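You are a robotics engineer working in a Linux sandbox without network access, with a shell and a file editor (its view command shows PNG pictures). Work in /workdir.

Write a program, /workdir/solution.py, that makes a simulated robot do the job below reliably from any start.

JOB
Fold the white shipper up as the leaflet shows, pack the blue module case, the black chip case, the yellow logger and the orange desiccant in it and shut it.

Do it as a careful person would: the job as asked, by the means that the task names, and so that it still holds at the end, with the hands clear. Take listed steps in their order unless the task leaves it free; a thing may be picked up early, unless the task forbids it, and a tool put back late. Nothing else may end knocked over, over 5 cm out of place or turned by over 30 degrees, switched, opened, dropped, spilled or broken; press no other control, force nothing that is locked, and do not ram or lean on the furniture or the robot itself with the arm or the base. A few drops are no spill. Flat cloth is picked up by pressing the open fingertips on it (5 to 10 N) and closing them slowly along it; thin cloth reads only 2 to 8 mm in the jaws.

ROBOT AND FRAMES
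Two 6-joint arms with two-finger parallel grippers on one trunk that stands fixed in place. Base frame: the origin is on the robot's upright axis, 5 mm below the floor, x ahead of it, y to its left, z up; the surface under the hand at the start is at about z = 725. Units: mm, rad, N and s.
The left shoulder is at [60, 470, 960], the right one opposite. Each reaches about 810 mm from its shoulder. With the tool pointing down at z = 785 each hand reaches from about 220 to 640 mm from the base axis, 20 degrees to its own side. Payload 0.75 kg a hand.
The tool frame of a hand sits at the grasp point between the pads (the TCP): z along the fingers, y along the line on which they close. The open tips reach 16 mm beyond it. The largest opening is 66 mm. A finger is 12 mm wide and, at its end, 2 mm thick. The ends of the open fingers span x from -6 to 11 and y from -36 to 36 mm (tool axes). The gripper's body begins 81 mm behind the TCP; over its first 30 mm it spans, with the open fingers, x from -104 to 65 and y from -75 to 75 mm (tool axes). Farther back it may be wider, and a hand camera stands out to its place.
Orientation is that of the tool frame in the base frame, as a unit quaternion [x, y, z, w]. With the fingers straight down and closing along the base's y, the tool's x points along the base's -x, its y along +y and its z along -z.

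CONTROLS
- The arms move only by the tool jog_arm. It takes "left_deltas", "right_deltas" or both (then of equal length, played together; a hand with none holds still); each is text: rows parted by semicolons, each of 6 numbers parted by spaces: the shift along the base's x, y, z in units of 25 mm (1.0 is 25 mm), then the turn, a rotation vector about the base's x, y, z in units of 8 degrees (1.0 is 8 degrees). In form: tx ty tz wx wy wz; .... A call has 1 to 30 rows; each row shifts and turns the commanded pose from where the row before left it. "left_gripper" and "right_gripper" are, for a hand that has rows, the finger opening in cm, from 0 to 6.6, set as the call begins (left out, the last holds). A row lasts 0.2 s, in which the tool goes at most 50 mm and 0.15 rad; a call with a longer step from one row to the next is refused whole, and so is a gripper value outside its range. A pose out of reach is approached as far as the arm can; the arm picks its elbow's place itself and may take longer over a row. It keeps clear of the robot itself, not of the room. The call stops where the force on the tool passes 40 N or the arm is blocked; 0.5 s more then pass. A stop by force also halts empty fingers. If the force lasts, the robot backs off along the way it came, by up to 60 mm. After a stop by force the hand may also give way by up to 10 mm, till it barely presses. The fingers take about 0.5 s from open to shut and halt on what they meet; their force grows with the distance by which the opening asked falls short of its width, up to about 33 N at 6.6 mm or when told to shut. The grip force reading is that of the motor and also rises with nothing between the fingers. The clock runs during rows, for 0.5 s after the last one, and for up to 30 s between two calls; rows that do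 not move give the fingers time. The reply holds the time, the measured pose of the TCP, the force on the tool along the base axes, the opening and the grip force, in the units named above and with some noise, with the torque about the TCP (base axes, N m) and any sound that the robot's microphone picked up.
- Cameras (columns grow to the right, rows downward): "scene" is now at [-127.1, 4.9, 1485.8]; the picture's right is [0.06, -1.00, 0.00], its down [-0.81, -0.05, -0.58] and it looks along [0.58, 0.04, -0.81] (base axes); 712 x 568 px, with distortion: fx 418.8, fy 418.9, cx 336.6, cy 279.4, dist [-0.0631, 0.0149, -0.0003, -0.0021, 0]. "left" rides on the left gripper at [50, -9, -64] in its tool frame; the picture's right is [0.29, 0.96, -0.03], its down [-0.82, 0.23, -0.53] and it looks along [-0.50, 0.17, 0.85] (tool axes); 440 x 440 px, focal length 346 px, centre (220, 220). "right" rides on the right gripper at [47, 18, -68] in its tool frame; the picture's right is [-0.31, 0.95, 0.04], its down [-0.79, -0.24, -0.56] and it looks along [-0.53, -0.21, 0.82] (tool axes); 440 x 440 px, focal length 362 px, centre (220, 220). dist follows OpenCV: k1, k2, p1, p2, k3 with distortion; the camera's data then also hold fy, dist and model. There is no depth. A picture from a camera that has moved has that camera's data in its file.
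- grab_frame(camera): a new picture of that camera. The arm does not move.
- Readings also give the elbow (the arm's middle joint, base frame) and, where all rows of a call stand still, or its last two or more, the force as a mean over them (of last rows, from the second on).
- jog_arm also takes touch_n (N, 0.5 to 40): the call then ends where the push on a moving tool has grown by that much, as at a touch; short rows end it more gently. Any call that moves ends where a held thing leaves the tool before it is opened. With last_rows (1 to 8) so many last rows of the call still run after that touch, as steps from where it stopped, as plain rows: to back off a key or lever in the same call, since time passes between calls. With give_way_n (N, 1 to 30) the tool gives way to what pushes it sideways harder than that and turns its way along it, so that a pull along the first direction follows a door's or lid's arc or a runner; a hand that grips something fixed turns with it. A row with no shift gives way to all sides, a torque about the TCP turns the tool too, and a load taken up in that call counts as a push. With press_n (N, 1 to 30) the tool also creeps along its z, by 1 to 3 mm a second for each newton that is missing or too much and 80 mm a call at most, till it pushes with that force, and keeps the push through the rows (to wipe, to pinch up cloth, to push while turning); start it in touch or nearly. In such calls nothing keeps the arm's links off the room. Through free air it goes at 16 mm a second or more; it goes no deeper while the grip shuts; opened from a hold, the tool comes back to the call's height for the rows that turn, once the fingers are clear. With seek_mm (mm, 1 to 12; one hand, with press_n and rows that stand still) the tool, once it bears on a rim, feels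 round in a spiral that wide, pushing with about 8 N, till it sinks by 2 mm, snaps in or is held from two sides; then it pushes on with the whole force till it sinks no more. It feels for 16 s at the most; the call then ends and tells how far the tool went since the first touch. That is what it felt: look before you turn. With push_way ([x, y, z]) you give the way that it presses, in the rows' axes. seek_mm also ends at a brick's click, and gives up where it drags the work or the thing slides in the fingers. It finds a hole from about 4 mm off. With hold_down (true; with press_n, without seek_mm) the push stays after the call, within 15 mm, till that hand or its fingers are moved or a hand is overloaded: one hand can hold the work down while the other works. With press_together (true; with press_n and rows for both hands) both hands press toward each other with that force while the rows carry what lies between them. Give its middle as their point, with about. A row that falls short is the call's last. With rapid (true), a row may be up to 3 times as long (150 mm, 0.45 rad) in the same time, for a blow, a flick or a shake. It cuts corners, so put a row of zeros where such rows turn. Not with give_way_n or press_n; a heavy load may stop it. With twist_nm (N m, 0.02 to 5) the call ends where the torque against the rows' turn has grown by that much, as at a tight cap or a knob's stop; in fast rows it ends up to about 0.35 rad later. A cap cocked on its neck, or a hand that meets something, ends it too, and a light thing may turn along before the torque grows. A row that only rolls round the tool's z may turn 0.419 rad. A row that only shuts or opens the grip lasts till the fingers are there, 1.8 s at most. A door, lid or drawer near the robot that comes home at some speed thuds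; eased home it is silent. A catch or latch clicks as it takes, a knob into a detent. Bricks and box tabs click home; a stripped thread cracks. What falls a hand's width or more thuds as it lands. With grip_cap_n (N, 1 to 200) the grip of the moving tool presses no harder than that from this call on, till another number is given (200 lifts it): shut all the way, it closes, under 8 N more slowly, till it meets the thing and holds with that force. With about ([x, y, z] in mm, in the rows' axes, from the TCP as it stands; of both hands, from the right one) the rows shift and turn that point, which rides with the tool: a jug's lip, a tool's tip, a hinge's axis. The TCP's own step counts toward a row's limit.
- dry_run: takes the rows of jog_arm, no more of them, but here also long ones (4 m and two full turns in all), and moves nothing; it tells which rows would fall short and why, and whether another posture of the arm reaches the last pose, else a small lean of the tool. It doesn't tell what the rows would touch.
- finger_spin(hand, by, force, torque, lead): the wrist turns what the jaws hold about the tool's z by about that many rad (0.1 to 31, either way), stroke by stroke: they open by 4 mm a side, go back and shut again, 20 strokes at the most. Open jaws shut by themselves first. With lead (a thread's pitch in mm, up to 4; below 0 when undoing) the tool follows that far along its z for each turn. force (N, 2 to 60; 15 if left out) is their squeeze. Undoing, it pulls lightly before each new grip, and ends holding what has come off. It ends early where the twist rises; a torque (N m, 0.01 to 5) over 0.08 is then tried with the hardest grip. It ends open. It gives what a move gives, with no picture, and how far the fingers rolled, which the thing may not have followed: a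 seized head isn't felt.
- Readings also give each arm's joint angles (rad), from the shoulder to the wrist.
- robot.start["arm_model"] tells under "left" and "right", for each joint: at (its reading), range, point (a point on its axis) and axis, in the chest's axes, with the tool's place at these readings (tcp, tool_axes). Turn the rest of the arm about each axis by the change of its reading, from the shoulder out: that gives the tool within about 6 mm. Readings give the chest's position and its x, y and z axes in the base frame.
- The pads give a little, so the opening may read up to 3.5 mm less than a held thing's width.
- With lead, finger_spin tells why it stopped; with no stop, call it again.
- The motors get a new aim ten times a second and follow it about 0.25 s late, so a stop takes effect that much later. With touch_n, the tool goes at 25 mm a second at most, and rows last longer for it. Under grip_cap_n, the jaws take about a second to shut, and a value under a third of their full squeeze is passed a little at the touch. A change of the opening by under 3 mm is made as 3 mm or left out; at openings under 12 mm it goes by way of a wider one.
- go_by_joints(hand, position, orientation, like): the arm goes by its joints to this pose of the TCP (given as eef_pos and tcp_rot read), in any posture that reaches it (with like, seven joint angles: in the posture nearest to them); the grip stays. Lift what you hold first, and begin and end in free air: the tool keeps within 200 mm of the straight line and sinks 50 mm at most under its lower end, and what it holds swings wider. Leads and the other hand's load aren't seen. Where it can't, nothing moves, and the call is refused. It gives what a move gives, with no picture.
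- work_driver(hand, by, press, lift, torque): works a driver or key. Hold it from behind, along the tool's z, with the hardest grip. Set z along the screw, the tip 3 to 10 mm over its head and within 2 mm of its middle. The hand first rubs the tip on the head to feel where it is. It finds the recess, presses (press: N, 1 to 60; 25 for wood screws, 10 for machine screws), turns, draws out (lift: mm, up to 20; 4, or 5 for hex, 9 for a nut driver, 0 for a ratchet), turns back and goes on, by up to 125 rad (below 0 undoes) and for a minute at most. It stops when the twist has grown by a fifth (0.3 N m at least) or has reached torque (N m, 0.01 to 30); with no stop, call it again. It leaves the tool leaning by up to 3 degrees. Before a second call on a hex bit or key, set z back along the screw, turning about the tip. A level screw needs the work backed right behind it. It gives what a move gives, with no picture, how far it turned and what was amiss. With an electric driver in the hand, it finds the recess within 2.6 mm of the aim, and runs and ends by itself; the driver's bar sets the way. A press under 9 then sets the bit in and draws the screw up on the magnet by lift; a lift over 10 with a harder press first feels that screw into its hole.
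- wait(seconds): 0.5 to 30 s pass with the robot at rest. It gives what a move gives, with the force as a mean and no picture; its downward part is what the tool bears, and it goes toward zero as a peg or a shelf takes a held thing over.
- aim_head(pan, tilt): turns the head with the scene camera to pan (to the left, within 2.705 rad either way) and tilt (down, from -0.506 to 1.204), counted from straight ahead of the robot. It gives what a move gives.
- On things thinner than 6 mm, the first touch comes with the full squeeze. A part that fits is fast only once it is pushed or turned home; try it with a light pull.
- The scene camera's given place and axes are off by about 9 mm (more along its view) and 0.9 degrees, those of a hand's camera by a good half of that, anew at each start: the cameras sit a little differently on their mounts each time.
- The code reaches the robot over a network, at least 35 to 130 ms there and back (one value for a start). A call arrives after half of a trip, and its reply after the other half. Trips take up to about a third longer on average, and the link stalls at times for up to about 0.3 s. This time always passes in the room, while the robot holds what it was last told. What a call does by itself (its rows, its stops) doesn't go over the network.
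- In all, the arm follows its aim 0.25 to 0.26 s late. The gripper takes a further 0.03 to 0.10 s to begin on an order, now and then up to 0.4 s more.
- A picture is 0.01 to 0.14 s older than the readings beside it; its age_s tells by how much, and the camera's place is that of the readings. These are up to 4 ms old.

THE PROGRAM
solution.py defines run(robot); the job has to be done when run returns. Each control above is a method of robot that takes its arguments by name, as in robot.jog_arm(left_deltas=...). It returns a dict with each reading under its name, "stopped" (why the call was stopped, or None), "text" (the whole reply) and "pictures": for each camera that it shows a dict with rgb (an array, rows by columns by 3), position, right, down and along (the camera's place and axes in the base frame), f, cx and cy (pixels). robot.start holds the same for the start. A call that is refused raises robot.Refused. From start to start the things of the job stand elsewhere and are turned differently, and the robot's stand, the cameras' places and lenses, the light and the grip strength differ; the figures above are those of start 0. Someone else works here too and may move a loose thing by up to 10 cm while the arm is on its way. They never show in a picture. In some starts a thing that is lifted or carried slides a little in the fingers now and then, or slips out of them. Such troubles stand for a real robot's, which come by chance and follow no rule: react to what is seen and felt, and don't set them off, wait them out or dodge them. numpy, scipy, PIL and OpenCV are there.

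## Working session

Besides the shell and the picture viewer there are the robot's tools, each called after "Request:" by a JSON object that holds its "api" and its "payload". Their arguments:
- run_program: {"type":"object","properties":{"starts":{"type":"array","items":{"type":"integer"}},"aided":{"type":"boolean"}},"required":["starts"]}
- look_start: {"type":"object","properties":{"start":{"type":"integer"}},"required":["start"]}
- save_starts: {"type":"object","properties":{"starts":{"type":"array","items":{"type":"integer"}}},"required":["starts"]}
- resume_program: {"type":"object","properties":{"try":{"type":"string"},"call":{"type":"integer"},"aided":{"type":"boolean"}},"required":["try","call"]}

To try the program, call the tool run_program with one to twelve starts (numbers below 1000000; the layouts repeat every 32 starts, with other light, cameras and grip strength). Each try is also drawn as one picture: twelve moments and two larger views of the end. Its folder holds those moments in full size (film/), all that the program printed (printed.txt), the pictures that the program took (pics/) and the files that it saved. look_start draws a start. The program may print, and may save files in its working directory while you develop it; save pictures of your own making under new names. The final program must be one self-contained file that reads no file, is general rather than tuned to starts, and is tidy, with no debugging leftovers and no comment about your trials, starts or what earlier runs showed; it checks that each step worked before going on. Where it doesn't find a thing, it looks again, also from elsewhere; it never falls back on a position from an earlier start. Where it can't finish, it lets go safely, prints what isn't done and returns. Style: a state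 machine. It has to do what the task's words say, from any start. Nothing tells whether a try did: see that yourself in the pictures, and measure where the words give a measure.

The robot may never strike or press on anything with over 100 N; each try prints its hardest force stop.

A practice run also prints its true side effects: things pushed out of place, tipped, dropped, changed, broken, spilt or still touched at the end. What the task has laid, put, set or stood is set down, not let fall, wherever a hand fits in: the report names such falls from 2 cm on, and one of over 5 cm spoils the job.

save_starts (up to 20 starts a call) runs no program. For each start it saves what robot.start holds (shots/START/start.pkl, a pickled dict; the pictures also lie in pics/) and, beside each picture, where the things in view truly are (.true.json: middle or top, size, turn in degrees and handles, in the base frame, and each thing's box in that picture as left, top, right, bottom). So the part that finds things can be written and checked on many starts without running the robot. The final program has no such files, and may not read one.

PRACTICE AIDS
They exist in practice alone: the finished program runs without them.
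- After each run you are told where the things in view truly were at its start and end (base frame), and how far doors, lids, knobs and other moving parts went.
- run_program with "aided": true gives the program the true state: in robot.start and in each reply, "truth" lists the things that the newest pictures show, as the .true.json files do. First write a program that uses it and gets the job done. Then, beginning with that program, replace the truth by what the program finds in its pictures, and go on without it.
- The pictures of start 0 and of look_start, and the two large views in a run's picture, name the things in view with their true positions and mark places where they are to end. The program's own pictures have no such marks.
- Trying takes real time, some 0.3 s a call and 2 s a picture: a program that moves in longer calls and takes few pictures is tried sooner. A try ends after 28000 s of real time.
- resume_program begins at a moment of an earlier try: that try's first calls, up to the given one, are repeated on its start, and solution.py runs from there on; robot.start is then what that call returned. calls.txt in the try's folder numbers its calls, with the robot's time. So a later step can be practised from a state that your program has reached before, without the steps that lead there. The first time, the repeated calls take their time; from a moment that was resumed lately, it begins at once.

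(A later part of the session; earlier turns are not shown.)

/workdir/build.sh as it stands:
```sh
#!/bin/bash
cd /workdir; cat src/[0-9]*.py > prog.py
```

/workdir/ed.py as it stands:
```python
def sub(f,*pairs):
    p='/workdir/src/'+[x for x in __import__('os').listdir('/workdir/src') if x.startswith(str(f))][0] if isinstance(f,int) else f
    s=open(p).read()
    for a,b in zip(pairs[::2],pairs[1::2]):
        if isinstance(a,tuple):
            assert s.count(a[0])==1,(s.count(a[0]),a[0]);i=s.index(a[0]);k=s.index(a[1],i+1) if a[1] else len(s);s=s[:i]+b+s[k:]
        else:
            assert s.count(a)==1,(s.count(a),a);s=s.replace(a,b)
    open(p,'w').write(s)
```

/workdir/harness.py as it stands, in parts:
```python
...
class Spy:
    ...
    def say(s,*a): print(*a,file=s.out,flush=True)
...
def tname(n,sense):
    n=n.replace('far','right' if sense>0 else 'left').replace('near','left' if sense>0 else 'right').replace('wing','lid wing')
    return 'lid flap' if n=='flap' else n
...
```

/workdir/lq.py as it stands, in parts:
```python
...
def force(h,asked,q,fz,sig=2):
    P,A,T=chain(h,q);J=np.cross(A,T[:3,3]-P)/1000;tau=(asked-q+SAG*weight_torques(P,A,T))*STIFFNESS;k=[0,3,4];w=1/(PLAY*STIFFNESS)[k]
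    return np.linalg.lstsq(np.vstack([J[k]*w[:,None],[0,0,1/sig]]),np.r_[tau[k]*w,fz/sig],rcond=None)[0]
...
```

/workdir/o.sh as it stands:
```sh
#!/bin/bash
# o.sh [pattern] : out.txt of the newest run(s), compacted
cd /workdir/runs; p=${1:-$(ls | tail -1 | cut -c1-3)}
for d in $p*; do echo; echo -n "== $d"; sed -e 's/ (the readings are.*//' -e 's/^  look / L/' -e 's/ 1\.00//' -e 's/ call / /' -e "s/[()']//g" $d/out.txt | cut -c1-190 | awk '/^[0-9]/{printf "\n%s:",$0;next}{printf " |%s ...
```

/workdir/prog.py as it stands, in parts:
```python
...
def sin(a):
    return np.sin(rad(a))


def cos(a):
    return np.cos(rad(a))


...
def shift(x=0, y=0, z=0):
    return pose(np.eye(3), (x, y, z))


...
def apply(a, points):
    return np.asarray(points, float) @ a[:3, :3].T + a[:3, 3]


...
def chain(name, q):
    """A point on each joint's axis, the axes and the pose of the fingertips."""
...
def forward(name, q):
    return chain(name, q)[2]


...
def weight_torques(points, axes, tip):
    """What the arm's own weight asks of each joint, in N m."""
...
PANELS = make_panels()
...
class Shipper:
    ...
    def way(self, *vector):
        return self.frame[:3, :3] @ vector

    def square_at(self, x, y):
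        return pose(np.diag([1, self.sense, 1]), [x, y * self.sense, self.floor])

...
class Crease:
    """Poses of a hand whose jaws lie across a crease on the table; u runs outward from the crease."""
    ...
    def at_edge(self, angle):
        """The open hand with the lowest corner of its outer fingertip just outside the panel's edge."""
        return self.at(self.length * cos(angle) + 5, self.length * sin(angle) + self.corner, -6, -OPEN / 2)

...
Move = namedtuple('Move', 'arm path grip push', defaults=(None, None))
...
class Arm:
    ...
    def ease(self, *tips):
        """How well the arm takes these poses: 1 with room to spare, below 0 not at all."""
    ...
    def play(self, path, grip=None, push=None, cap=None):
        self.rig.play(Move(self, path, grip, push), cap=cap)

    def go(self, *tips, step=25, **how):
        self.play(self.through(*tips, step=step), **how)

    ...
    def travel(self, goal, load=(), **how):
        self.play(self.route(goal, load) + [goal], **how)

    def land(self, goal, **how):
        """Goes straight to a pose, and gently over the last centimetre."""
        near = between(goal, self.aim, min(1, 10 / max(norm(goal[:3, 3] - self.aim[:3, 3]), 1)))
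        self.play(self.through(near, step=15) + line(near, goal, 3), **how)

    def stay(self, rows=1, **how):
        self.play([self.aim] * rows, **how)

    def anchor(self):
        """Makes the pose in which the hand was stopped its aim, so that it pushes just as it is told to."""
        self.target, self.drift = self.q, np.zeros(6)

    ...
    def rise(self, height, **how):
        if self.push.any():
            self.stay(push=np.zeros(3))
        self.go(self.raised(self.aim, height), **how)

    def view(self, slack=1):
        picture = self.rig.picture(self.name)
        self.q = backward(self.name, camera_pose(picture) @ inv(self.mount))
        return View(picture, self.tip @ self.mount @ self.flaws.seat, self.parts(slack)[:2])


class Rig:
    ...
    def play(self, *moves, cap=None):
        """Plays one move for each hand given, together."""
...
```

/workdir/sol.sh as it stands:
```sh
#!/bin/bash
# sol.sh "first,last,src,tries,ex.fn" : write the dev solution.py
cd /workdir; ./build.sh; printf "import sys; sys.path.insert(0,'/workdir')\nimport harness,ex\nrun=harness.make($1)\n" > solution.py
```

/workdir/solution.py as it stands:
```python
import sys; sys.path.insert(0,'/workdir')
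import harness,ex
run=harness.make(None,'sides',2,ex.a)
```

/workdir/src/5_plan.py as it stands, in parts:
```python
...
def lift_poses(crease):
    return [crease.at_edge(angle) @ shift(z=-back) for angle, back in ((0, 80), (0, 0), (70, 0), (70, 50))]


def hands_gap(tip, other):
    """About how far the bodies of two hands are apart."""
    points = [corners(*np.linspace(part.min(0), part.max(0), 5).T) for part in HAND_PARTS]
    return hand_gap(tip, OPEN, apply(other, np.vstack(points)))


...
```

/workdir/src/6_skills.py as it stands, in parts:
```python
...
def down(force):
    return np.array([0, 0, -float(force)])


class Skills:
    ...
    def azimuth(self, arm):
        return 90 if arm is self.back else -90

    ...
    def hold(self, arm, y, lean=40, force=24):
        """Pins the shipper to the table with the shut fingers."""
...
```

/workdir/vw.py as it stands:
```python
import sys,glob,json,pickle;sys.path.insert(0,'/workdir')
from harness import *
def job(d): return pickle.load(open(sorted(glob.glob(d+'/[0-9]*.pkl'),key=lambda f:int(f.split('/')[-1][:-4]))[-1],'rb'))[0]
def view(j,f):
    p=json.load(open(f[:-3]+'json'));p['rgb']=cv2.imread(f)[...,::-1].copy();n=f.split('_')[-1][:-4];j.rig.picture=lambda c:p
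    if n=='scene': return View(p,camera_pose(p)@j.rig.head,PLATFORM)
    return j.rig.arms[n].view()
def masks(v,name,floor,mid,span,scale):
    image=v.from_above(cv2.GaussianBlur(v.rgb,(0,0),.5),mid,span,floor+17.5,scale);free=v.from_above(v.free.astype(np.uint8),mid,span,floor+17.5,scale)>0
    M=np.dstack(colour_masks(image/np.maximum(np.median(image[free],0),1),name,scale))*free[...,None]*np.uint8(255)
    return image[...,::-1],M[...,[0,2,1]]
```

Request:
{"api": "run_program", "payload": {"starts": [4,5,10,28], "aided": true}}

```text
start 4: the program ran to its end; ended at 1241 s after 629 calls; force stops 0; side effects: none; picture: runs/092_start4/film.png
truly, at the start (base frame, mm): white shipper middle [457.0, -125.0, 727.0], turned 35.0 degrees; blue module case middle [607.0, -408.0, 733.0], turned 83.0 degrees; white shipper inside top [456.0, -124.0, 728.0], turned 35.0 degrees; black chip case middle [489.0, 293.0, 734.0], turned -96.0 degrees; yellow logger middle [392.0, 414.0, 734.0], turned -62.0 degrees; orange desiccant middle [303.0, -411.0, 735.0], turned 161.0 degrees; white shipper lid middle [331.0, 52.0, 727.0], turned to 0.0 degrees (shut 90.0, open 0.0); white shipper lid flap middle [273.0, 135.0, 727.0], turned to 0.0 degrees (shut 90.0, open 0.0); white shipper right lid wing middle [424.0, 122.0, 727.0], turned to 0.0 degrees (shut 90.0, open 0.0); white shipper back wall middle [393.0, -34.0, 727.0], turned to -0.0 degrees (shut 90.0, open 0.0); white shipper left lid wing middle [235.0, -12.0, 727.0], turned to 0.0 degrees (shut 90.0, open 0.0); white shipper left side middle [354.0, -198.0, 727.0], turned to 0.0 degrees (shut 90.0, open 0.0); white shipper right back ear middle [496.0, 38.0, 727.0], turned to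 0.0 degrees (shut 90.0, open 0.0); white shipper left front ear middle [419.0, -290.0, 727.0], turned to -0.0 degrees (shut 90.0, open 0.0); white shipper left back ear middle [290.0, -108.0, 727.0], turned to 0.0 degrees (shut 90.0, open 0.0); white shipper front wall middle [521.0, -216.0, 727.0], turned to -0.0 degrees (shut 90.0, open 0.0)
truly, at the end (base frame, mm): white shipper middle [413.0, -52.0, 727.0], turned -1.0 degrees; blue module case middle [607.0, -408.0, 733.0], turned 83.0 degrees; white shipper inside top [413.0, -50.0, 728.0], turned -1.0 degrees; black chip case middle [507.0, 430.0, 734.0], turned -150.0 degrees; yellow logger middle [392.0, 414.0, 734.0], turned -62.0 degrees; orange desiccant middle [303.0, -411.0, 735.0], turned 161.0 degrees; white shipper lid flap middle [418.0, 259.0, 742.0], turned to 51.8 degrees (shut 90.0, open 0.0); white shipper inner wall middle [410.0, -218.0, 727.0], turned to 0.0 degrees (shut 90.0, open 0.0); white shipper wall top middle [411.0, -191.0, 727.0], turned to 0.0 degrees (shut 90.0, open 0.0); white shipper left lid wing middle [301.0, 170.0, 727.0], turned to 0.1 degrees (shut 90.0, open 0.0)
truly, parts that move: white shipper lid turns from 90 (shut) to 0 (open) degrees: 0 at the start, 0 to 0 on the way, 0 at the end; white shipper lid flap turns from 90 (shut) to 0 (open) degrees: 0 at the start, 0 to 101.2 on the way, 51.8 at the end; white shipper right lid wing turns from 90 (shut) to 0 (open) degrees: 0 at the start, 0 to 0.1 on the way, 0.1 at the end; white shipper back wall turns from 90 (shut) to 0 (open) degrees: -0 at the start, -0.3 to 0.2 on the way, -0 at the end; white shipper left lid wing turns from 90 (shut) to 0 (open) degrees: 0 at the start, 0 to 0.2 on the way, 0.1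 at the end; white shipper left side turns from 90 (shut) to 0 (open) degrees: 0 at the start, 0 to 13.3 on the way, 0 at the end; white shipper right back ear turns from 90 (shut) to 0 (open) degrees: 0 at the start, 0 to 0 on the way, 0 at the end; white shipper left front ear turns from 90 (shut) to 0 (open) degrees: -0 at the start, -0 to 0.2 on the way, 0.2 at the end

start 5: the program ran to its end; ended at 754 s after 386 calls; force stops 0; side effects: none; picture: runs/092_start5/film.png
truly, at the start (base frame, mm): white shipper middle [448.0, -92.0, 726.0], turned 33.0 degrees; blue module case middle [337.0, 446.0, 734.0], turned -40.0 degrees; white shipper inside top [447.0, -91.0, 728.0], turned 33.0 degrees; black chip case middle [534.0, 261.0, 733.0], turned 125.0 degrees; yellow logger middle [494.0, -440.0, 734.0], turned -24.0 degrees; orange desiccant middle [401.0, -312.0, 735.0], turned -64.0 degrees; white shipper left side middle [342.0, -160.0, 726.0], turned to 0.0 degrees (shut 90.0, open 0.0); white shipper left front ear middle [403.0, -255.0, 726.0], turned to -0.0 degrees (shut 90.0, open 0.0); white shipper front wall middle [509.0, -186.0, 726.0], turned to -0.0 degrees (shut 90.0, open 0.0); white shipper left back ear middle [282.0, -67.0, 726.0], turned to 0.0 degrees (shut 90.0, open 0.0); white shipper wall top middle [524.0, -209.0, 726.0], turned to -0.0 degrees (shut 90.0, open 0.0); white shipper inner wall middle [538.0, -232.0, 726.0], turned to -0.0 degrees (shut 90.0, open 0.0); white shipper back wall middle [388.0, 2.0, 726.0], turned to -0.0 degrees (shut 90.0, open 0.0); white shipper lid middle [331.0, 91.0, 726.0], turned to -0.0 degrees (shut 90.0, open 0.0); white shipper right lid wing middle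 [427.0, 156.0, 726.0], turned to 0.0 degrees (shut 90.0, open 0.0); white shipper lid flap middle [276.0, 176.0, 726.0], turned to 0.0 degrees (shut 90.0, open 0.0)
truly, at the end (base frame, mm): white shipper middle [412.0, -43.0, 726.0], turned 2.0 degrees; blue module case middle [337.0, 446.0, 734.0], turned -40.0 degrees; white shipper inside top [412.0, -41.0, 728.0], turned 2.0 degrees; black chip case middle [458.0, 430.0, 733.0], turned 150.0 degrees; yellow logger middle [494.0, -440.0, 734.0], turned -24.0 degrees; orange desiccant middle [390.0, -429.0, 735.0], turned -64.0 degrees; white shipper lid flap middle [403.0, 270.0, 740.0], turned to 43.8 degrees (shut 90.0, open 0.0); white shipper inner wall middle [417.0, -209.0, 726.0], turned to 0.0 degrees (shut 90.0, open 0.0); white shipper wall top middle [416.0, -182.0, 726.0], turned to -0.0 degrees (shut 90.0, open 0.0); white shipper left lid wing middle [290.0, 174.0, 726.0], turned to 0.1 degrees (shut 90.0, open 0.0)
truly, parts that move: white shipper left side turns from 90 (shut) to 0 (open) degrees: 0 at the start, 0 to 69.6 on the way, 33.1 at the end; white shipper left front ear turns from 90 (shut) to 0 (open) degrees: -0 at the start, -0 to 0.1 on the way, 0.1 at the end; white shipper front wall turns from 90 (shut) to 0 (open) degrees: -0 at the start, -0 to 0.4 on the way, 0 at the end; white shipper left back ear turns from 90 (shut) to 0 (open) degrees: 0 at the start, 0 to 0.3 on the way, 0.3 at the end; white shipper wall top turns from 90 (shut) to 0 (open) degrees: -0 at the start, -0 to -0 on the way, -0 at the end; white shipper inner wall turns from 90 (shut) to 0 (open) degrees: -0 at the start, -0 to -0 on the way, 0 at the end; white shipper back wall turns from 90 (shut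) to 0 (open) degrees: -0 at the start, -0.1 to 0.1 on the way, -0 at the end; white shipper lid turns from 90 (shut) to 0 (open) degrees: -0 at the start, -0.1 to 0.1 on the way, 0 at the end

start 10: the program ran to its end; ended at 718 s after 370 calls; force stops 0; side effects: none; picture: runs/092_start10/film.png
truly, at the start (base frame, mm): white shipper middle [477.0, 22.0, 716.0], turned 179.0 degrees; blue module case middle [531.0, 472.0, 723.0], turned 70.0 degrees; white shipper inside top [477.0, 20.0, 717.0], turned 179.0 degrees; black chip case middle [321.0, -405.0, 723.0], turned -74.0 degrees; yellow logger middle [259.0, -496.0, 723.0], turned -22.0 degrees; orange desiccant middle [506.0, 309.0, 724.0], turned 175.0 degrees; white shipper right front ear middle [353.0, 136.0, 716.0], turned to -0.0 degrees (shut 90.0, open 0.0); white shipper wall top middle [479.0, 161.0, 716.0], turned to -0.0 degrees (shut 90.0, open 0.0); white shipper front wall middle [479.0, 133.0, 716.0], turned to -0.0 degrees (shut 90.0, open 0.0); white shipper inner wall middle [480.0, 188.0, 716.0], turned to -0.0 degrees (shut 90.0, open 0.0); white shipper right side middle [351.0, 24.0, 716.0], turned to 0.0 degrees (shut 90.0, open 0.0); white shipper right lid wing middle [357.0, -197.0, 716.0], turned to 0.0 degrees (shut 90.0, open 0.0); white shipper lid middle [473.0, -196.0, 716.0], turned to 0.0 degrees (shut 90.0, open 0.0); white shipper right back ear middle [349.0, -87.0, 716.0], turned to 0.0 degrees (shut 90.0, open 0.0); white shipper left front ear middle [605.0, 132.0, 716.0], turned to -0.0 degrees (shut 90.0, open 0.0); white shipper lid flap middle [471.0, -297.0, 716.0], turned to 0.0 degrees (shut 90.0, open 0.0)
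truly, at the end (base frame, mm): white shipper middle [411.0, 64.0, 716.0], turned -179.0 degrees; blue module case middle [531.0, 472.0, 723.0], turned 70.0 degrees; white shipper inside top [411.0, 62.0, 717.0], turned -179.0 degrees; black chip case middle [321.0, -405.0, 723.0], turned -74.0 degrees; yellow logger middle [259.0, -496.0, 723.0], turned -22.0 degrees; orange desiccant middle [506.0, 309.0, 724.0], turned 175.0 degrees; white shipper lid flap middle [414.0, -250.0, 729.0], turned to 41.4 degrees (shut 90.0, open 0.0); white shipper inner wall middle [410.0, 231.0, 716.0], turned to 0.1 degrees (shut 90.0, open 0.0); white shipper wall top middle [410.0, 203.0, 716.0], turned to -0.0 degrees (shut 90.0, open 0.0); white shipper right front ear middle [292.0, 175.0, 734.0], turned to -0.0 degrees (shut 90.0, open 0.0)
truly, parts that move: white shipper right front ear turns from 90 (shut) to 0 (open) degrees: -0 at the start, -0 to -0 on the way, -0 at the end; white shipper wall top turns from 90 (shut) to 0 (open) degrees: -0 at the start, -0 to 0.1 on the way, -0 at the end; white shipper front wall turns from 90 (shut) to 0 (open) degrees: -0 at the start, -0 to 0.1 on the way, -0 at the end; white shipper inner wall turns from 90 (shut) to 0 (open) degrees: -0 at the start, -0 to 0.1 on the way, 0.1 at the end; white shipper right side turns from 90 (shut) to 0 (open) degrees: 0 at the start, 0 to 87.4 on the way, 47.7 at the end; white shipper right lid wing turns from 90 (shut) to 0 (open) degrees: 0 at the start, 0 to 0.5 on the way, 0.1 at the end; white shipper lid turns from 90 (shut) to 0 (open) degrees: 0 at the start, 0 to 0.2 on the way, 0 at the end; white shipper right back ear turns from 90 (shut) to 0 (open) degrees: 0 at the start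, 0 to 0 on the way, 0 at the end

start 28: the program ran to its end; ended at 457 s after 256 calls; force stops 0; side effects: shipper is still touched; picture: runs/092_start28/film.png
truly, at the start (base frame, mm): white shipper middle [392.0, -98.0, 719.0], turned 176.0 degrees; blue module case middle [408.0, -509.0, 725.0], turned 18.0 degrees; white shipper inside top [392.0, -100.0, 720.0], turned 176.0 degrees; black chip case middle [249.0, -550.0, 727.0], turned -149.0 degrees; yellow logger middle [555.0, 170.0, 727.0], turned 21.0 degrees; orange desiccant middle [337.0, 196.0, 727.0], turned 62.0 degrees; white shipper front wall middle [400.0, 13.0, 719.0], turned to -0.0 degrees (shut 90.0, open 0.0); white shipper wall top middle [401.0, 41.0, 719.0], turned to -0.0 degrees (shut 90.0, open 0.0); white shipper inner wall middle [403.0, 68.0, 719.0], turned to -0.0 degrees (shut 90.0, open 0.0); white shipper right front ear middle [274.0, 22.0, 719.0], turned to -0.0 degrees (shut 90.0, open 0.0); white shipper right side middle [267.0, -90.0, 719.0], turned to 0.0 degrees (shut 90.0, open 0.0); white shipper left front ear middle [525.0, 6.0, 719.0], turned to -0.0 degrees (shut 90.0, open 0.0); white shipper lid middle [379.0, -315.0, 719.0], turned to 0.0 degrees (shut 90.0, open 0.0); white shipper lid flap middle [372.0, -416.0, 719.0], turned to 0.0 degrees (shut 90.0, open 0.0); white shipper back wall middle [385.0, -209.0, 719.0], turned to -0.0 degrees (shut 90.0, open 0.0); white shipper left side middle [518.0, -106.0, 719.0], turned to 0.0 degrees (shut 90.0, open 0.0)
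truly, at the end (base frame, mm): white shipper middle [380.0, -97.0, 719.0], turned 170.0 degrees; blue module case middle [408.0, -509.0, 725.0], turned 18.0 degrees; white shipper inside top [380.0, -98.0, 720.0], turned 170.0 degrees; black chip case middle [249.0, -550.0, 727.0], turned -149.0 degrees; yellow logger middle [417.0, 437.0, 727.0], turned 152.0 degrees; white shipper front wall middle [399.0, 13.0, 719.0], turned to 0.2 degrees (shut 90.0, open 0.0); white shipper back wall middle [361.0, -206.0, 719.0], turned to 0.0 degrees (shut 90.0, open 0.0); white shipper left side middle [504.0, -118.0, 719.0], turned to 0.0 degrees (shut 90.0, open 0.0); white shipper right side middle [256.0, -75.0, 719.0], turned to 0.0 degrees (shut 90.0, open 0.0); white shipper wall top middle [403.0, 41.0, 719.0], turned to -0.0 degrees (shut 90.0, open 0.0); white shipper inner wall middle [408.0, 68.0, 719.0], turned to -0.0 degrees (shut 90.0, open 0.0); white shipper right front ear middle [275.0, 35.0, 719.0], turned to 0.1 degrees (shut 90.0, open 0.0); white shipper left back ear middle [486.0, -227.0, 719.0], turned to 0.2 degrees (shut 90.0, open 0.0); white shipper right back ear middle [237.0, -185.0, 719.0], turned to 0.0 degrees (shut 90.0, open 0.0); white shipper lid middle [344.0, -311.0, 719.0], turned to -0.0 degrees (shut 90.0, open 0.0); white shipper lid flap middle [327.0, -411.0, 719.0], turned to 0.0 degrees (shut 90.0, open 0.0)
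truly, parts that move: white shipper front wall turns from 90 (shut) to 0 (open) degrees: -0 at the start, -0 to 0.2 on the way, 0.2 at the end; white shipper wall top turns from 90 (shut) to 0 (open) degrees: -0 at the start, -0 to -0 on the way, -0 at the end; white shipper inner wall turns from 90 (shut) to 0 (open) degrees: -0 at the start, -0 to -0 on the way, -0 at the end; white shipper right front ear turns from 90 (shut) to 0 (open) degrees: -0 at the start, -0 to 0.1 on the way, 0.1 at the end; white shipper right side turns from 90 (shut) to 0 (open) degrees: 0 at the start, 0 to 0 on the way, 0 at the end; white shipper left front ear turns from 90 (shut) to 0 (open) degrees: -0 at the start, -0 to -0 on the way, 0 at the end; white shipper lid turns from 90 (shut) to 0 (open) degrees: 0 at the start, 0 to 0 on the way, -0 at the end; white shipper lid flap turns from 90 (shut) to 0 (open) degrees: 0 at the start, 0 to 0 on the way, 0 at the end
```

```bash
cd /workdir; export OMP_NUM_THREADS=1 OPENBLAS_NUM_THREADS=1; sed -i 's#sed -e .s/ (the readings#sed -e "s/stopped in row/row/g; s/; the commanded pose is now the measured one//g; s/stops so far.*//g; s/the force on the tool//g" -e '"'"'s/ (the readings#' o.sh; ./o.sh | cut -c1-420; ./lq.py 092 | cut -c1-130
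```

```text
== 092_start10
0 survey:
58 clear:
60 square: | L79 ns=-1/0 | L90 ns=0/0 | L101 ns=-1/0 | L119 ns=4/5 | L138 ns=28/29 | L150 ns=46/48
150 sides: | L175 fs=20/19 | L184 fw=-0/-0 | L192 fw=-0/0 | L200 fw=-0/0 | L208 fw=-0/0 | L216 fw=-0/0 | L224 fw=-0/0 |  X 224 the front wall does not come up | L288 f=10/8 fw=33/31 nw=2/0 | L316 f=42/42 nw=1/0 | L326 nw=2/0 | L336 nw=1/0 | L347 nw=2/0 | L357 nw=2/0 |  X 357 the near wing does not come up
== 092_start28
0 survey:
58 clear: |  item 62 yello [555. 162.] err [ 0.4 -8.2] -1 [-3.   1.1] |  item 76 orang [339. 190.] err [ 2.  -6.2] 28 [-0.3 -0.3]
87 square: | L106 fs=0/0 | L117 fs=1/0 | L127 fs=0/0 | L138 fs=0/0 | L149 fs=1/0 | L159 fs=0/-0 |  SETBACK 159 the far side does not come up [square, 1459, start_folds, 1168]
162 recover:
176 clear:
177 square: | L195 fs=0/0 | L206 fs=0/0 | L216 fs=0/-0 | L226 fs=0/-0 | L242 fs=0/0 | L253 fs=0/0 |  SETBACK 253 the far side does not come up [square, 1459, start_folds, 1168]
== 092_start4
0 survey:
57 clear:
72 square: | L95 fs=0/0 | L110 fs=0/0 | L125 fs=0/0 | L141 fs=0/0 | L156 fs=0/0 | L172 fs=0/0 |  SETBACK 172 the far side does not come up [square, 1459, start_folds, 1168]
175 recover:
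189 clear:
190 square: | L212 fs=0/0 | L227 fs=0/0 | L242 fs=1/0 | L257 fs=2/2 | L276 fs=30/29 | L288 fs=50
288 sides: | L305 ns=-0/0 | L321 ns=0/0 | L338 ns=0/0 | L352 ns=0/0 | L362 ns=0/0 | L377 ns=0/0 |  X 377 the near side does not come up | L405 fw=-0/-0 | L413 fw=-0/0 | L421 fw=-0/-0 | L429 fw=-0/0 | L437 fw=-0/-0 | L445 fw=-0/-0 |  X 445 the front wall does not come up | L499 f=6/7 fw=-0/0 nw=1/0 | L536 f=53/52 fw=-1/0 nw=0/0 | L556 fw=-1/0 nw=1/0 | L576 fw=0/0 nw=1/0 | L596 fw=0/0 nw=1/0 | L616 fw=-1/0 nw=1/0 |  X 
== 092_start5
0 survey:
57 clear:
85 square: | L110 fs=5/5 | L129 fs=35/39 | L141 fs=49
141 sides: | L166 ns=32/33 | L174 fw=-0/0 | L182 fw=0/-0 | L190 fw=0/-0 | L198 fw=0/-0 | L206 fw=0/-0 | L214 fw=-0/-0 |  X 214 the front wall does not come up | L271 f=12/11 fw=0/0 nw=2/0 | L312 f=43/44 fw=11/11 nw=1/0 | L339 fw=34/35 nw=1/0 | L350 nw=1/0 | L362 nw=1/0 | L373 nw=1/0 |  X 373 the near wing does not come up
10 71 l ns N11 (-0 0.9 N7 y-6 z5) (-29 10.2 N0 y2 z-8)
10 82 l ns N12 (-1 0.5 N11 y-1 z3) (-33 9.2 N-3 y-3 z-5)
10 93 l ns N13 (-1 0.1 N13 y-1 z5) (-38 10.3 N-6 y-5 z-10)
10 104 l ns N11 (-0 -0.7 N8 y-4 z1) (-1 1.6 N0 y-16 z6) (-1 5.8 N3 y-13 z15) (-2 11.2 N-4 y-23 z-1) (-28 31.1 N-2 y-2 z-13)
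10 122 l ns N14 (-1 0.3 N13 y-3 z9) (-3 2.3 N2 y-19 z12) (-5 7.0 N1 y-21 z9) (-8 13.7 N-2 y-25 z12) (-10 21.9 N-3 y-25 z2)
10 159 l fs N11 (-0 0.1 N5 y5 z-6) (-2 7.5 N11 y0 z-0) (-3 12.1 N11 y1 z-1) (-4 19.3 N10 y2 z-4) (-3 30.9 N7 y4 z-7)
10 178 l fw N11 (-23 1.7 N-1 y-0 z1)
10 187 l fw N12
10 195 l fw N13
10 203 l fw N11
10 211 l fw N14
10 219 l fw N12
10 247 r fw N11 (-1 -0.3 N5 y-4 z-4) (-2 4.3 N9 y-2 z-2) (-5 8.3 N8 y-4 z-3) (-4 19.2 N8 y-3 z-3) (-4 28.7 N7 y-4 z-6)
10 264 r nw N11 (3 0.3 N7 y5 z5) (-15 8.6 N1 y-1 z-0)
10 273 r f N11 (-1 0.7 N11 y0 z-18) (-1 3.6 N10 y-2 z-18) (-1 7.6 N11 y-2 z-20) (-1 13.2 N12 y-1 z-17) (-21 28.3 N0 y2 z2)
10 291 r nw N12 (-1 0.0 N9 y4 z7) (-20 8.6 N6 y-8 z-8)
10 300 r f N12 (-3 0.8 N12 y0 z-12) (-3 5.2 N12 y-0 z-9) (-3 9.4 N12 y-1 z-18) (-4 14.4 N12 y-2 z-17) (-6 25.3 N10 y-3 z-23)
10 319 r nw N13 (-1 0.5 N3 y14 z16)
10 329 r nw N11 (0 0.3 N-1 y12 z13)
10 339 r nw N14 (-1 0.0 N-0 y20 z22) (-31 11.0 N-1 y3 z4)
10 350 r nw N12 (-1 0.3 N1 y16 z18)
28 98 r fs N11 (-0 0.1 N4 y-6 z-5) (-19 4.4 N2 y-2 z-3)
28 109 r fs N12 (-0 -0.0 N9 y-3 z-5) (-23 4.0 N3 y-4 z-4)
28 120 r fs N13 (-1 0.2 N7 y-7 z-8)
28 130 r fs N11 (-0 -0.6 N6 y-4 z-5) (-26 3.4 N2 y-4 z-3)
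28 141 r fs N14 (-0 -0.5 N9 y-7 z-8) (-33 2.8 N4 y-4 z-6)
28 152 r fs N12 (-0 -0.5 N8 y-4 z-4)
28 188 r fs N11 (-0 0.6 N6 y-4 z-6)
28 198 r fs N12 (-0 1.3 N6 y-6 z-7) (-28 3.9 N1 y-4 z-3)
28 209 r fs N13 (-1 0.5 N8 y-6 z-7)
28 219 r fs N11 (0 0.9 N8 y-4 z-5)
28 229 r fs N14 (-0 0.1 N8 y-9 z-10) (-2 4.8 N9 y-6 z-6) (-8 11.4 N10 y-6 z-7) (-49 9.7 N-1 y-1 z0)
28 245 r fs N12 (-0 0.6 N8 y-4 z-4) (-27 3.6 N2 y-4 z-3)
t4 83 l fs N11 (-0 0.4 N10 y-6 z-6) (-1 3.9 N10 y-7 z-7) (0 12.4 N11 y-9 z-12)
t4 98 l fs N12 (-1 -0.1 N10 y-11 z-11) (-0 6.7 N12 y-3 z-1) (-0 10.5 N11 y-12 z-17)
t4 113 l fs N13 (0 2.3 N11 y-12 z-9) (-1 6.5 N12 y-11 z-9) (-1 11.1 N13 y-8 z-13)
t4 128 l fs N11 (-1 0.5 N10 y-8 z-6) (-1 6.6 N10 y-7 z-5) (-0 10.6 N11 y-8 z-7) (-59 12.3 N0 y9 z16)
t4 144 l fs N14 (-1 0.0 N13 y-7 z-8) (-1 6.8 N14 y-6 z-5) (-2 10.1 N14 y-7 z-7)
t4 159 l fs N12 (-1 0.8 N11 y-6 z2) (-0 5.1 N12 y-4 z0) (0 11.0 N12 y-6 z-8) (-65 11.8 N-0 y7 z13)
t4 201 l fs N11 (-0 -0.5 N10 y-8 z-12) (-1 5.9 N10 y-12 z-21) (-66 8.5 N-2 y6 z11)
t4 215 l fs N12 (-1 -0.5 N11 y-8 z-10) (-0 6.2 N11 y-9 z-11) (-1 12.6 N12 y-5 z-6)
t4 230 l fs N13 (-0 0.0 N12 y-10 z-16) (-0 5.8 N12 y-11 z-18) (-1 10.0 N13 y-10 z-16)
t4 245 l fs N11 (-0 0.1 N10 y-7 z-16) (-1 5.1 N10 y-10 z-22) (-0 10.0 N11 y-10 z-15)
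t4 260 l fs N14 (0 1.6 N13 y-11 z-22) (-1 5.1 N13 y-16 z-28) (-1 10.7 N13 y-13 z-20) (-2 20.0 N13 y-11 z-21) (-1 29.1 N12 y-16 z-2
t4 297 r ns N11 (-1 0.5 N12 y2 z2) (-28 9.5 N-1 y-0 z-2)
t4 308 r ns N12 (-1 -0.0 N-12 y-43 z30) (-2 3.2 N-4 y-29 z26) (-1 8.1 N-5 y-32 z27) (-27 19.0 N-6 y-12 z3)
t4 324 r ns N13 (-1 -0.2 N4 y-17 z13) (-1 5.5 N13 y-2 z11) (-1 9.0 N10 y-8 z13) (-7 14.7 N-18 y-51 z27)
t4 341 r ns N11 (-1 -0.7 N3 y-15 z12) (-1 2.4 N-3 y-26 z21) (-26 16.0 N23 y35 z-21)
t4 355 r ns N14 (-1 -0.1 N13 y-2 z5)
t4 365 r ns N12 (-1 -1.0 N-2 y-26 z18) (-2 2.7 N-1 y-24 z19) (-1 6.9 N-8 y-37 z25)
t4 399 r fw N11 (-20 1.5 N2 y0 z-4)
t4 408 r fw N12
t4 416 r fw N13
t4 424 r fw N11
t4 432 r fw N14
t4 440 r fw N12
t4 468 l fw N11 (-1 -0.3 N8 y-2 z-3)
t4 476 l nw N11 (0 0.1 N12 y-0 z3)
t4 484 l f N11 (-2 0.7 N11 y0 z-14) (-2 2.7 N10 y-2 z-7) (-2 6.9 N11 y-2 z-13) (-2 12.8 N11 y-2 z-18) (-22 26.6 N-1 y0 z1)
t4 502 l fw N12 (-1 -0.7 N8 y-4 z-5) (-28 2.2 N2 y-1 z-1)
t4 511 l nw N12 (-1 0.2 N7 y8 z11) (-21 9.8 N7 y-8 z-4)
t4 520 l f N12 (-2 0.7 N12 y0 z-21) (-2 4.7 N12 y-1 z-19) (-4 8.1 N12 y-2 z-11) (-4 13.3 N12 y-2 z-16) (-16 24.9 N5 y-4 z-9)
t4 539 l fw N13 (-1 -0.1 N10 y-4 z-5)
t4 547 l nw N13 (-2 -0.1 N3 y12 z11) (-1 2.3 N1 y17 z18)
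t4 559 l fw N11 (0 -0.2 N7 y-2 z-2) (-20 3.1 N3 y-1 z-1)
t4 568 l nw N11 (-2 0.4 N-2 y18 z19) (-20 9.7 N-2 y2 z2)
t4 579 l fw N14 (-0 1.0 N10 y-4 z-4) (-28 3.9 N5 y0 z2)
t4 588 l nw N14 (-2 0.4 N5 y12 z13) (-25 10.1 N-7 y7 z6)
t4 599 l fw N12 (1 0.0 N10 y-3 z-3) (-22 3.1 N4 y-1 z-1)
t4 608 l nw N12 (-4 0.6 N-2 y18 z17) (-23 8.7 N2 y-2 z1)
t5 96 l fs N11 (-1 0.0 N9 y-10 z-13) (-2 7.3 N9 y-12 z-10) (-2 11.6 N10 y-10 z-14) (-2 19.4 N10 y-10 z-15)
t5 113 l fs N12 (-2 -0.3 N10 y-12 z-16) (-2 6.3 N10 y-12 z-19) (-2 10.2 N11 y-9 z-11) (-4 21.2 N11 y-8 z-11) (-5 29.5 N10 y-12 z-1
t5 150 r ns N11 (2 -0.8 N13 y3 z-1) (2 4.2 N8 y-7 z7) (2 9.1 N11 y-1 z10) (1 16.7 N11 y-3 z8) (1 24.9 N11 y-1 z15)
t5 169 r fw N11
t5 177 r fw N12
t5 185 r fw N13
t5 193 r fw N11
t5 201 r fw N14
t5 209 r fw N12
t5 237 l fw N11 (-1 1.0 N6 y-3 z-5) (-26 3.5 N2 y-1 z-0)
t5 246 l nw N11 (-0 0.4 N8 y4 z5) (-17 9.1 N-2 y3 z4)
t5 255 l f N11 (-4 0.6 N10 y0 z-7) (-3 2.2 N10 y-2 z-13) (-3 7.6 N11 y-1 z-13) (-3 11.8 N10 y-3 z-15) (-3 20.6 N12 y-1 z-21)
t5 274 l fw N12 (-1 -0.4 N8 y-2 z-3) (-3 5.7 N9 y-4 z-5) (-5 7.6 N10 y-3 z-1) (-10 15.5 N10 y-3 z-2) (-40 17.3 N-0 y0 z-0)
t5 290 l nw N12
t5 296 l f N12 (0 0.6 N11 y0 z-17) (-0 4.2 N11 y-1 z-14) (-1 9.9 N12 y-1 z-11) (-3 13.7 N12 y-3 z-14) (-8 24.3 N10 y-0 z-23)
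t5 315 l fw N13 (-0 0.1 N10 y-3 z-6) (-2 8.1 N9 y-4 z-5) (-2 11.0 N10 y-4 z-6) (-4 17.7 N9 y-5 z-9) (-27 16.8 N5 y-5 z-8)
t5 331 l nw N13 (-2 0.4 N4 y14 z13) (-23 8.7 N4 y-7 z-12)
t5 342 l nw N11 (-2 -0.3 N7 y6 z7) (-20 7.6 N-3 y2 z2)
t5 353 l nw N14 (-2 -0.5 N9 y7 z10) (-2 2.6 N11 y6 z8)
t5 365 l nw N12 (-1 0.3 N9 y4 z5) (-19 7.9 N0 y1 z0)
```

```bash
cd /workdir; export OMP_NUM_THREADS=1 OPENBLAS_NUM_THREADS=1; python3 - <<'E'
from vw import *
j=job('runs/091_start3');b=j.box;b.frame=b.square_at(412,-57)
def pin(arm,x,y,lean,z=0): return b.at([x,y,CARD+9*sin(lean)+z],lean,j.azimuth(arm),j.azimuth(arm))
print('gap by offset 0,15,30,45,60')
for heading in (-90,90):
  for x0 in (0,-25):
    for slant in (40,50):
      print(heading,x0,slant,[round(min(hands_gap(t,pin(j.back,x0,0,slant)) for t in lift_poses(c)+[c.at_edge(40)])) for c in (Crease(b,'far side',-o,0,heading) for o in (0,15,30,45,60))],end=' | ')
  print()
for n,al in (('far side',(-70,-35,0,35,70)),('near side',(-70,-35,0,35,70)),('far wing',(197,215,235)),('near wing',(197,215,235))):
  for arm in (j.front,j.back)[('wing' in n):]:
    print(n,arm.name,*[[round(float(arm.ease(*lift_poses(Crease(b,n,a,0,h)))),1) for a in al] for h in (j.azimuth(arm),-j.azimuth(arm))])
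for arm,ys in ((j.back,(-70,-40,-10,20)),(j.front,(10,40,70,160,175,190))):
  print(arm.name,*[[round(float(arm.ease(pin(arm,0,y,s),pin(arm,0,y,s,85))),1) for y in ys] for s in (40,50)])
E
```

```text
gap by offset 0,15,30,45,60
-90 0 40 [-6, 1, 1, 2, 12] | -90 0 50 [0, 2, 8, 19, 29] | -90 -25 40 [6, 7, 19, 19, 19] | -90 -25 50 [7, 19, 19, 20, 34] | 
90 0 40 [1, 1, 4, 15, 21] | 90 0 50 [2, 15, 17, 23, 38] | 90 -25 40 [6, 17, 19, 19, 21] | 90 -25 50 [18, 19, 19, 32, 38] | 
far side right [-9.0, -9.0, -9.0, -9.0, -9.0] [-9.0, -9.0, -9.0, -9.0, -9.0]
far side left [-9.0, -9.0, -9.0, -9.0, -9.0] [-9.0, -9.0, -9.0, -9.0, -9.0]
near side right [0.6, 0.6, 0.6, 0.6, 0.6] [0.6, 0.6, 0.6, 0.6, 0.6]
near side left [-9.0, -9.0, -0.4, -0.3, -0.3] [-9.0, -9.0, -0.3, -0.2, -0.2]
far wing left [0.3, 0.8, 1.0] [0.3, 0.8, 1.0]
near wing left [1.0, 1.0, 1.0] [1.0, 1.0, 1.0]
left [0.3, 1.0, 1.0, 1.0] [0.6, 1.0, 1.0, 1.0]
right [1.0, 1.0, 1.0, 1.0, 0.6, 0.0] [1.0, 1.0, 1.0, 1.0, 0.8, 0.4]
```

```bash
cd /workdir; export OMP_NUM_THREADS=1 OPENBLAS_NUM_THREADS=1; python3 - <<'E'
from ed import sub
sub(2,"        self.length = ((panel.outline - panel.hinge) @ self.out[:2]).max()\n","        edge = PANELS['inner wall'] if name == 'front wall' else panel\n        self.length = ((edge.outline - panel.hinge) @ self.out[:2]).max()\n")
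E
cat > ex.py <<'E'
from harness import *
def trial(j,spy,arm,c,roll,N=12,top=10):
    box=j.box;K=j.back if arm is j.front else j.front;pin=K.push;L=c.length;inward=-box.way(*c.out);o=[]
    at=lambda a:c.at(L*cos(a)+5,L*sin(a)+c.corner,roll,-33)
    off=lambda a:(arm.tip-at(a))[:3]@[0,c.outer,0,1]
    def ang(): arm.view();return spy.now.get(tname(c.name,box.sense),{}).get('now',-9)
    arm.travel(shift(z=30)@at(0),grip=66);arm.land(at(0));arm.stay(3,push=down(6));fl=off(0)[2];arm.anchor()
    j.rig.play(Move(arm,[arm.aim]*4,push=N*inward+down(4)),Move(K,[K.aim],push=pin-5*inward))
    def step(a,b,N,up): arm.anchor();arm.go(shift(*(at(b)-at(a))[:3,3]+down(off(a)[2]-fl)*(a!=b))@arm.tip,step=2.3,push=N*inward-down(up))
    step(0,0,N,-2);h=off(0)[2]-fl
    for a,b in ((0,4),(4,8),(8,top),(top,top+.1)): step(a,b,N,.4*b-N*sin(b))
    for n in (N,9,7,6,5,4,3,2):
        step(top,top,n,3.5-n*sin(top));a=ang();o.append('%g:%.1f'%(n,a)+('(%.1f)'%(off(0)[2]-fl-L*sin(a)))*(n==N))
        if a<2: break
    j.rig.play(Move(arm,[arm.aim],push=down(0)),Move(K,[K.aim],push=pin));arm.rise(25);return 'h%.1f'%h,*o
def a(j,spy):
  j.hold(j.front,170,50)
  for lean,roll in ((0,-6),(12,-6),(35,-6),(0,-1),(0,-15),(35,-1),(0,-6)):
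    spy.say(' ',lean,roll,*trial(j,spy,j.back,Crease(j.box,'far wing',235,lean,90),roll))
E
./sol.sh "'091_start3/310','wings',1,ex.a"
```

```text
(no output)
```

Request:
{"api": "resume_program", "payload": {"try": "091_start3", "call": 310, "aided": true}}

```text
start 3: the program ran to its end; ended at 1006 s after 181 calls; force stops 0; side effects: shipper lid is still touched; picture: runs/093_start3/film.png
truly, at the start (base frame, mm): white shipper middle [371.0, -73.0, 730.0], turned 35.0 degrees; blue module case middle [330.0, -387.0, 736.0], turned -78.0 degrees; white shipper inside top [370.0, -72.0, 731.0], turned 35.0 degrees; black chip case middle [306.0, 377.0, 737.0], turned -78.0 degrees; yellow logger middle [416.0, 246.0, 738.0], turned 72.0 degrees; orange desiccant middle [553.0, -306.0, 738.0], turned -19.0 degrees; white shipper inner wall middle [466.0, -210.0, 730.0], turned to -0.0 degrees (shut 90.0, open 0.0); white shipper wall top middle [451.0, -188.0, 730.0], turned to -0.0 degrees (shut 90.0, open 0.0); white shipper front wall middle [435.0, -165.0, 730.0], turned to -0.0 degrees (shut 90.0, open 0.0); white shipper left front ear middle [332.0, -238.0, 730.0], turned to -0.0 degrees (shut 90.0, open 0.0); white shipper right lid wing middle [340.0, 174.0, 730.0], turned to 0.0 degrees (shut 90.0, open 0.0); white shipper right back ear middle [411.0, 89.0, 730.0], turned to 0.0 degrees (shut 90.0, open 0.0); white shipper lid middle [247.0, 105.0, 730.0], turned to -0.0 degrees (shut 90.0, open 0.0); white shipper back wall middle [308.0, 18.0, 730.0], turned to -0.0 degrees (shut 90.0, open 0.0); white shipper lid flap middle [189.0, 188.0, 730.0], turned to 0.0 degrees (shut 90.0, open 0.0); white shipper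 right front ear middle [539.0, -94.0, 730.0], turned to -0.0 degrees (shut 90.0, open 0.0)
truly, at the end (base frame, mm): white shipper middle [424.0, -74.0, 730.0], turned 28.0 degrees; blue module case middle [330.0, -387.0, 736.0], turned -78.0 degrees; white shipper inside top [423.0, -72.0, 731.0], turned 28.0 degrees; black chip case middle [306.0, 377.0, 737.0], turned -78.0 degrees; yellow logger middle [423.0, 428.0, 738.0], turned 30.0 degrees; orange desiccant middle [553.0, -306.0, 738.0], turned -19.0 degrees; white shipper right lid wing middle [423.0, 175.0, 731.0], turned to 4.2 degrees (shut 90.0, open 0.0); white shipper right back ear middle [450.0, 36.0, 755.0], turned to 88.1 degrees (shut 90.0, open 0.0); white shipper back wall middle [372.0, 24.0, 730.0], turned to -0.1 degrees (shut 90.0, open 0.0); white shipper lid middle [322.0, 118.0, 730.0], turned to 0.1 degrees (shut 90.0, open 0.0); white shipper lid flap middle [274.0, 208.0, 730.0], turned to 0.1 degrees (shut 90.0, open 0.0); white shipper left back ear middle [318.0, -34.0, 755.0], turned to 86.2 degrees (shut 90.0, open 0.0); white shipper left lid wing middle [218.0, 66.0, 730.0], turned to 0.4 degrees (shut 90.0, open 0.0); white shipper left side middle [334.0, -122.0, 754.0], turned to 88.8 degrees (shut 90.0, open 0.0); white shipper inner wall middle [461.0, -144.0, 756.0], turned to 97.2 degrees (shut 90.0, open 0.0); white shipper wall top middle [463.0, -147.0, 779.0], turned to 81.9 degrees (shut 90.0, open 0.0)
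truly, parts that move: white shipper inner wall turns from 90 (shut) to 0 (open) degrees: -0 at the start, -0.3 to 110.5 on the way, 97.2 at the end; white shipper wall top turns from 90 (shut) to 0 (open) degrees: -0 at the start, -0.3 to 81.9 on the way, 81.9 at the end; white shipper front wall turns from 90 (shut) to 0 (open) degrees: -0 at the start, -0 to 92.6 on the way, 89.5 at the end; white shipper left front ear turns from 90 (shut) to 0 (open) degrees: -0 at the start, -27.9 to 137.8 on the way, 89.6 at the end; white shipper right lid wing turns from 90 (shut) to 0 (open) degrees: 0 at the start, 0 to 18.2 on the way, 4.2 at the end; white shipper right back ear turns from 90 (shut) to 0 (open) degrees: 0 at the start, -27.9 to 147.8 on the way, 88.1 at the end; white shipper lid turns from 90 (shut) to 0 (open) degrees: -0 at the start, -0.2 to 0.1 on the way, 0.1 at the end; white shipper back wall turns from 90 (shut) to 0 (open) degrees: -0 at the start, -0.2 to 3.9 on the way, -0.1 at the end
```

```bash
cd /workdir; cat runs/$(ls runs | tail -1)/out.txt | cut -c1-200
```

```text
310 wings
  0 -6 h0.0 12:10.0(-1.9) 9:11.1 7:12.1 6:13.5 5:13.7 4:15.6 3:18.2 2:3.1
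  12 -6 h0.0 12:2.6(2.1) 9:2.6 7:2.6 6:2.6 5:2.6 4:2.6 3:2.6 2:2.6
  35 -6 h-0.7 12:2.6(0.7) 9:2.6 7:2.6 6:2.6 5:2.6 4:2.6 3:2.6 2:2.6
  0 -1 h-1.8 12:14.2(-3.6) 9:15.0 7:16.4 6:16.8 5:17.2 4:17.3 3:17.1 2:16.8
  !! 433 ['the right wrist leant on something, up to 5 N']
  !! 434 ['the right wrist leant on something, up to 5 N']
  0 -15 h1.2 12:4.5(7.6) 9:4.5 7:4.5 6:4.5 5:4.5 4:4.5 3:4.5 2:4.5
  35 -1 h-0.1 12:0.2(0.7)
  !! 474 ['the right wrist leant on something, up to 4 N']
  !! 476 ['the right wrist leant on something, up to 5 N']
  !! 478 ['the right wrist leant on something, up to 5 N']
  0 -6 h-0.7 12:4.2(5.1) 9:4.2 7:4.2 6:4.2 5:4.2 4:4.2 3:4.2 2:4.2
```

```bash
cd /workdir; export OMP_NUM_THREADS=1 OPENBLAS_NUM_THREADS=1; python3 - <<'E'
from lq import *
L=pickle.load(open('runs/093_start3/log.pkl','rb'))
for e in L:
  if e['n']<352 and e['push'].any():
    f=e['flaws'];B=e['B'];t=f.root@forward(e['h'],e['q']+f.joints);P=[apply(inv(B),apply(t,[0,s*e['w']/2,0])) for s in(1,-1)];p=max(P,key=lambda p:p[0])
    print(e['n'],e['h'][0],p,e['push'].round(),force(e['h'],e['asked'],e['q'],e['push'][2],3 if e['h']=='left' else 10).round())
E
```

```text
314 r [  0.8 170.1   8.9] [  0.   0. -12.] [-0. -0. -7.]
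315 r [  1.7 167.9   8.8] [  0.   0. -24.] [  0.   1. -11.]
319 l [144.5 231.9   0.5] [ 0.  0. -6.] [-0. -0. -6.]
320 l [138.9 230.    0.5] [-12.   0.  -4.] [-6. -1. -7.]
320 r [ 20.  157.7   8.3] [  5.  -0. -24.] [  3.   4. -12.]
321 l [134.1 230.9   0.4] [-12.   0.  -2.] [-6. -2. -6.]
322 l [126.9 231.7   1.1] [-12.   0.   1.] [-6. -2. -4.]
323 l [118.4 234.4   2. ] [-12.   0.   2.] [-7. -2. -5.]
324 l [109.2 235.6   3.8] [-12.   0.   2.] [-7. -1. -6.]
325 l [101.  237.    5.2] [-12.   0.   2.] [-6. -2. -5.]
326 l [ 96.4 238.5   5.7] [-12.   0.   1.] [-8. -2. -5.]
328 l [ 91.7 238.9   6. ] [-9.  0.  2.] [-6. -1. -3.]
330 l [ 89.3 239.7   7.8] [-7.  0.  2.] [-5. -1. -2.]
332 l [ 86.2 240.    8.5] [-6.  0.  2.] [-4. -1. -1.]
334 l [ 86.2 240.8   8.6] [-5.  0.  3.] [-6.  0.  1.]
336 l [ 85.5 241.   10.2] [-4.  0.  3.] [-3. -1. -1.]
338 l [ 84.9 241.2  11.8] [-3.  0.  3.] [-1. -2.  1.]
340 l [ 83.1 240.1  14.3] [-2.  0.  3.] [ 1. -2.  1.]
342 r [  1.1 168.9   9.5] [  0.   0. -24.] [-2. -3. -7.]
346 l [143.3 237.3   2.3] [ 0.  0. -6.] [-2.  1. -3.]
347 l [137.6 236.    2.1] [-12.   0.  -4.] [-9. -0. -8.]
347 r [ 21.1 158.    9.8] [  5.  -0. -24.] [  2.   2. -10.]
348 l [130.6 236.    2.3] [-12.   0.  -2.] [-5. -3. -8.]
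349 l [114.5 227.4   3. ] [-12.   0.   1.] [-3. -1. -3.]
350 l [ 92.4 217.9   2.8] [-12.   0.   2.] [-4.  1.  2.]
351 l [ 68.5 205.6   6.8] [-12.   0.   2.] [-1. -0. -0.]
```

```bash
cd /workdir; export OMP_NUM_THREADS=1 OPENBLAS_NUM_THREADS=1; python3 - <<'E'
from lq import *
for d,hi in (('093_start3',321),('091_start3',322)):
 L=pickle.load(open(f'runs/{d}/log.pkl','rb'));q0=None
 for e in L:
  if 312<e['n']<hi and e['h']=='right':
    f=e['flaws'];B=e['B'];t=f.root@forward(e['h'],e['q']+f.joints);P,A,T=chain('right',e['q']);J=np.cross(A,T[:3,3]-P)/1000
    if q0 is None: q0=e['q'];print('Jz',J[:,2]*1000,'Jx',J[:,0]*1000,'load',weight_torques(P,A,T),q0)
    print(e['n'],apply(inv(B),t[:3,3]),'dq',((e['q']-q0)*1000).round(),'ask-q',((e['asked']-e['q'])*1000).round(),e['push'].round(),np.round(e['F']),force(e['h'],e['asked'],e['q'],e['push'][2],10).round())
E
```

```text
Jz [   0.  -676.3 -381.    89.     0.1   -0. ] Jx [-588.5 -140.  -190.7    0.2 -215.7   -0. ] load [ 0.   9.8  3.7 -0.4  0.   0. ] [ 0.9  1.1  1.   1.2  0.6 -1.5]
313 [  0.2 170.4  11. ] dq [0. 0. 0. 0. 0. 0.] ask-q [  2.  -5. -21.   1.   2.   3.] [ 0.  0. -0.] [-5. -7.  4.] [-1. -0.  0.]
314 [  0.8 170.1   8.9] dq [  0.   5.  -7. -16.   0.   4.] ask-q [  2.  20.   6. -19.   2.  -1.] [  0.   0. -12.] [-4. -5. 17.] [-0. -0. -7.]
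315 [  1.7 167.9   8.8] dq [  0.   0.  -7. -58.   0.   0.] ask-q [ -0.  41.  31. -27.   1.   4.] [  0.   0. -24.] [ 6.  6. 24.] [  0.   1. -11.]
320 [ 20.  157.7   8.3] dq [-28.   0.  -7. -65.  -8.   2.] ask-q [ -2.  38.  27. -21.  -7.   2.] [  5.  -0. -24.] [ 1.  1. 23.] [  3.   4. -12.]
Jz [   0.  -678.1 -380.6   76.8  -61.4   -0. ] Jx [-587.1 -136.5 -180.3  -59.2 -193.4   -0. ] load [ 0.  10.   3.9 -0.3  0.3  0. ] [ 0.9  1.1  0.9  0.7  0.7 -1.1]
313 [  0.1 170.7  10.1] dq [0. 0. 0. 0. 0. 0.] ask-q [  2.  -4. -25.   2.   4.  -1.] [ 0.  0. -0.] [-6. -8.  4.] [-1. -2.  1.]
314 [ -0.4 170.6   7.2] dq [  0.  12. -19. -13.  16.  -2.] ask-q [  2.  18.  17. -19.  -0.   1.] [  0.   0. -13.] [-3. -3. 17.] [  2.   4. -11.]
315 [ -0.3 170.9   8. ] dq [  2.  10. -19. -23.  14.  -2.] ask-q [ -0.  46.  30. -30.   8.  -1.] [  0.   0. -22.] [-2. -2. 27.] [  1.   2. -14.]
320 [ -0.5 171.7   7.6] dq [  6.  12. -25. -42.  13.   9.] ask-q [-52.  40.  29. -28. -13. -12.] [  8.  -0. -22.] [-14.  -9.  31.] [ 7. -3. -3.]
```

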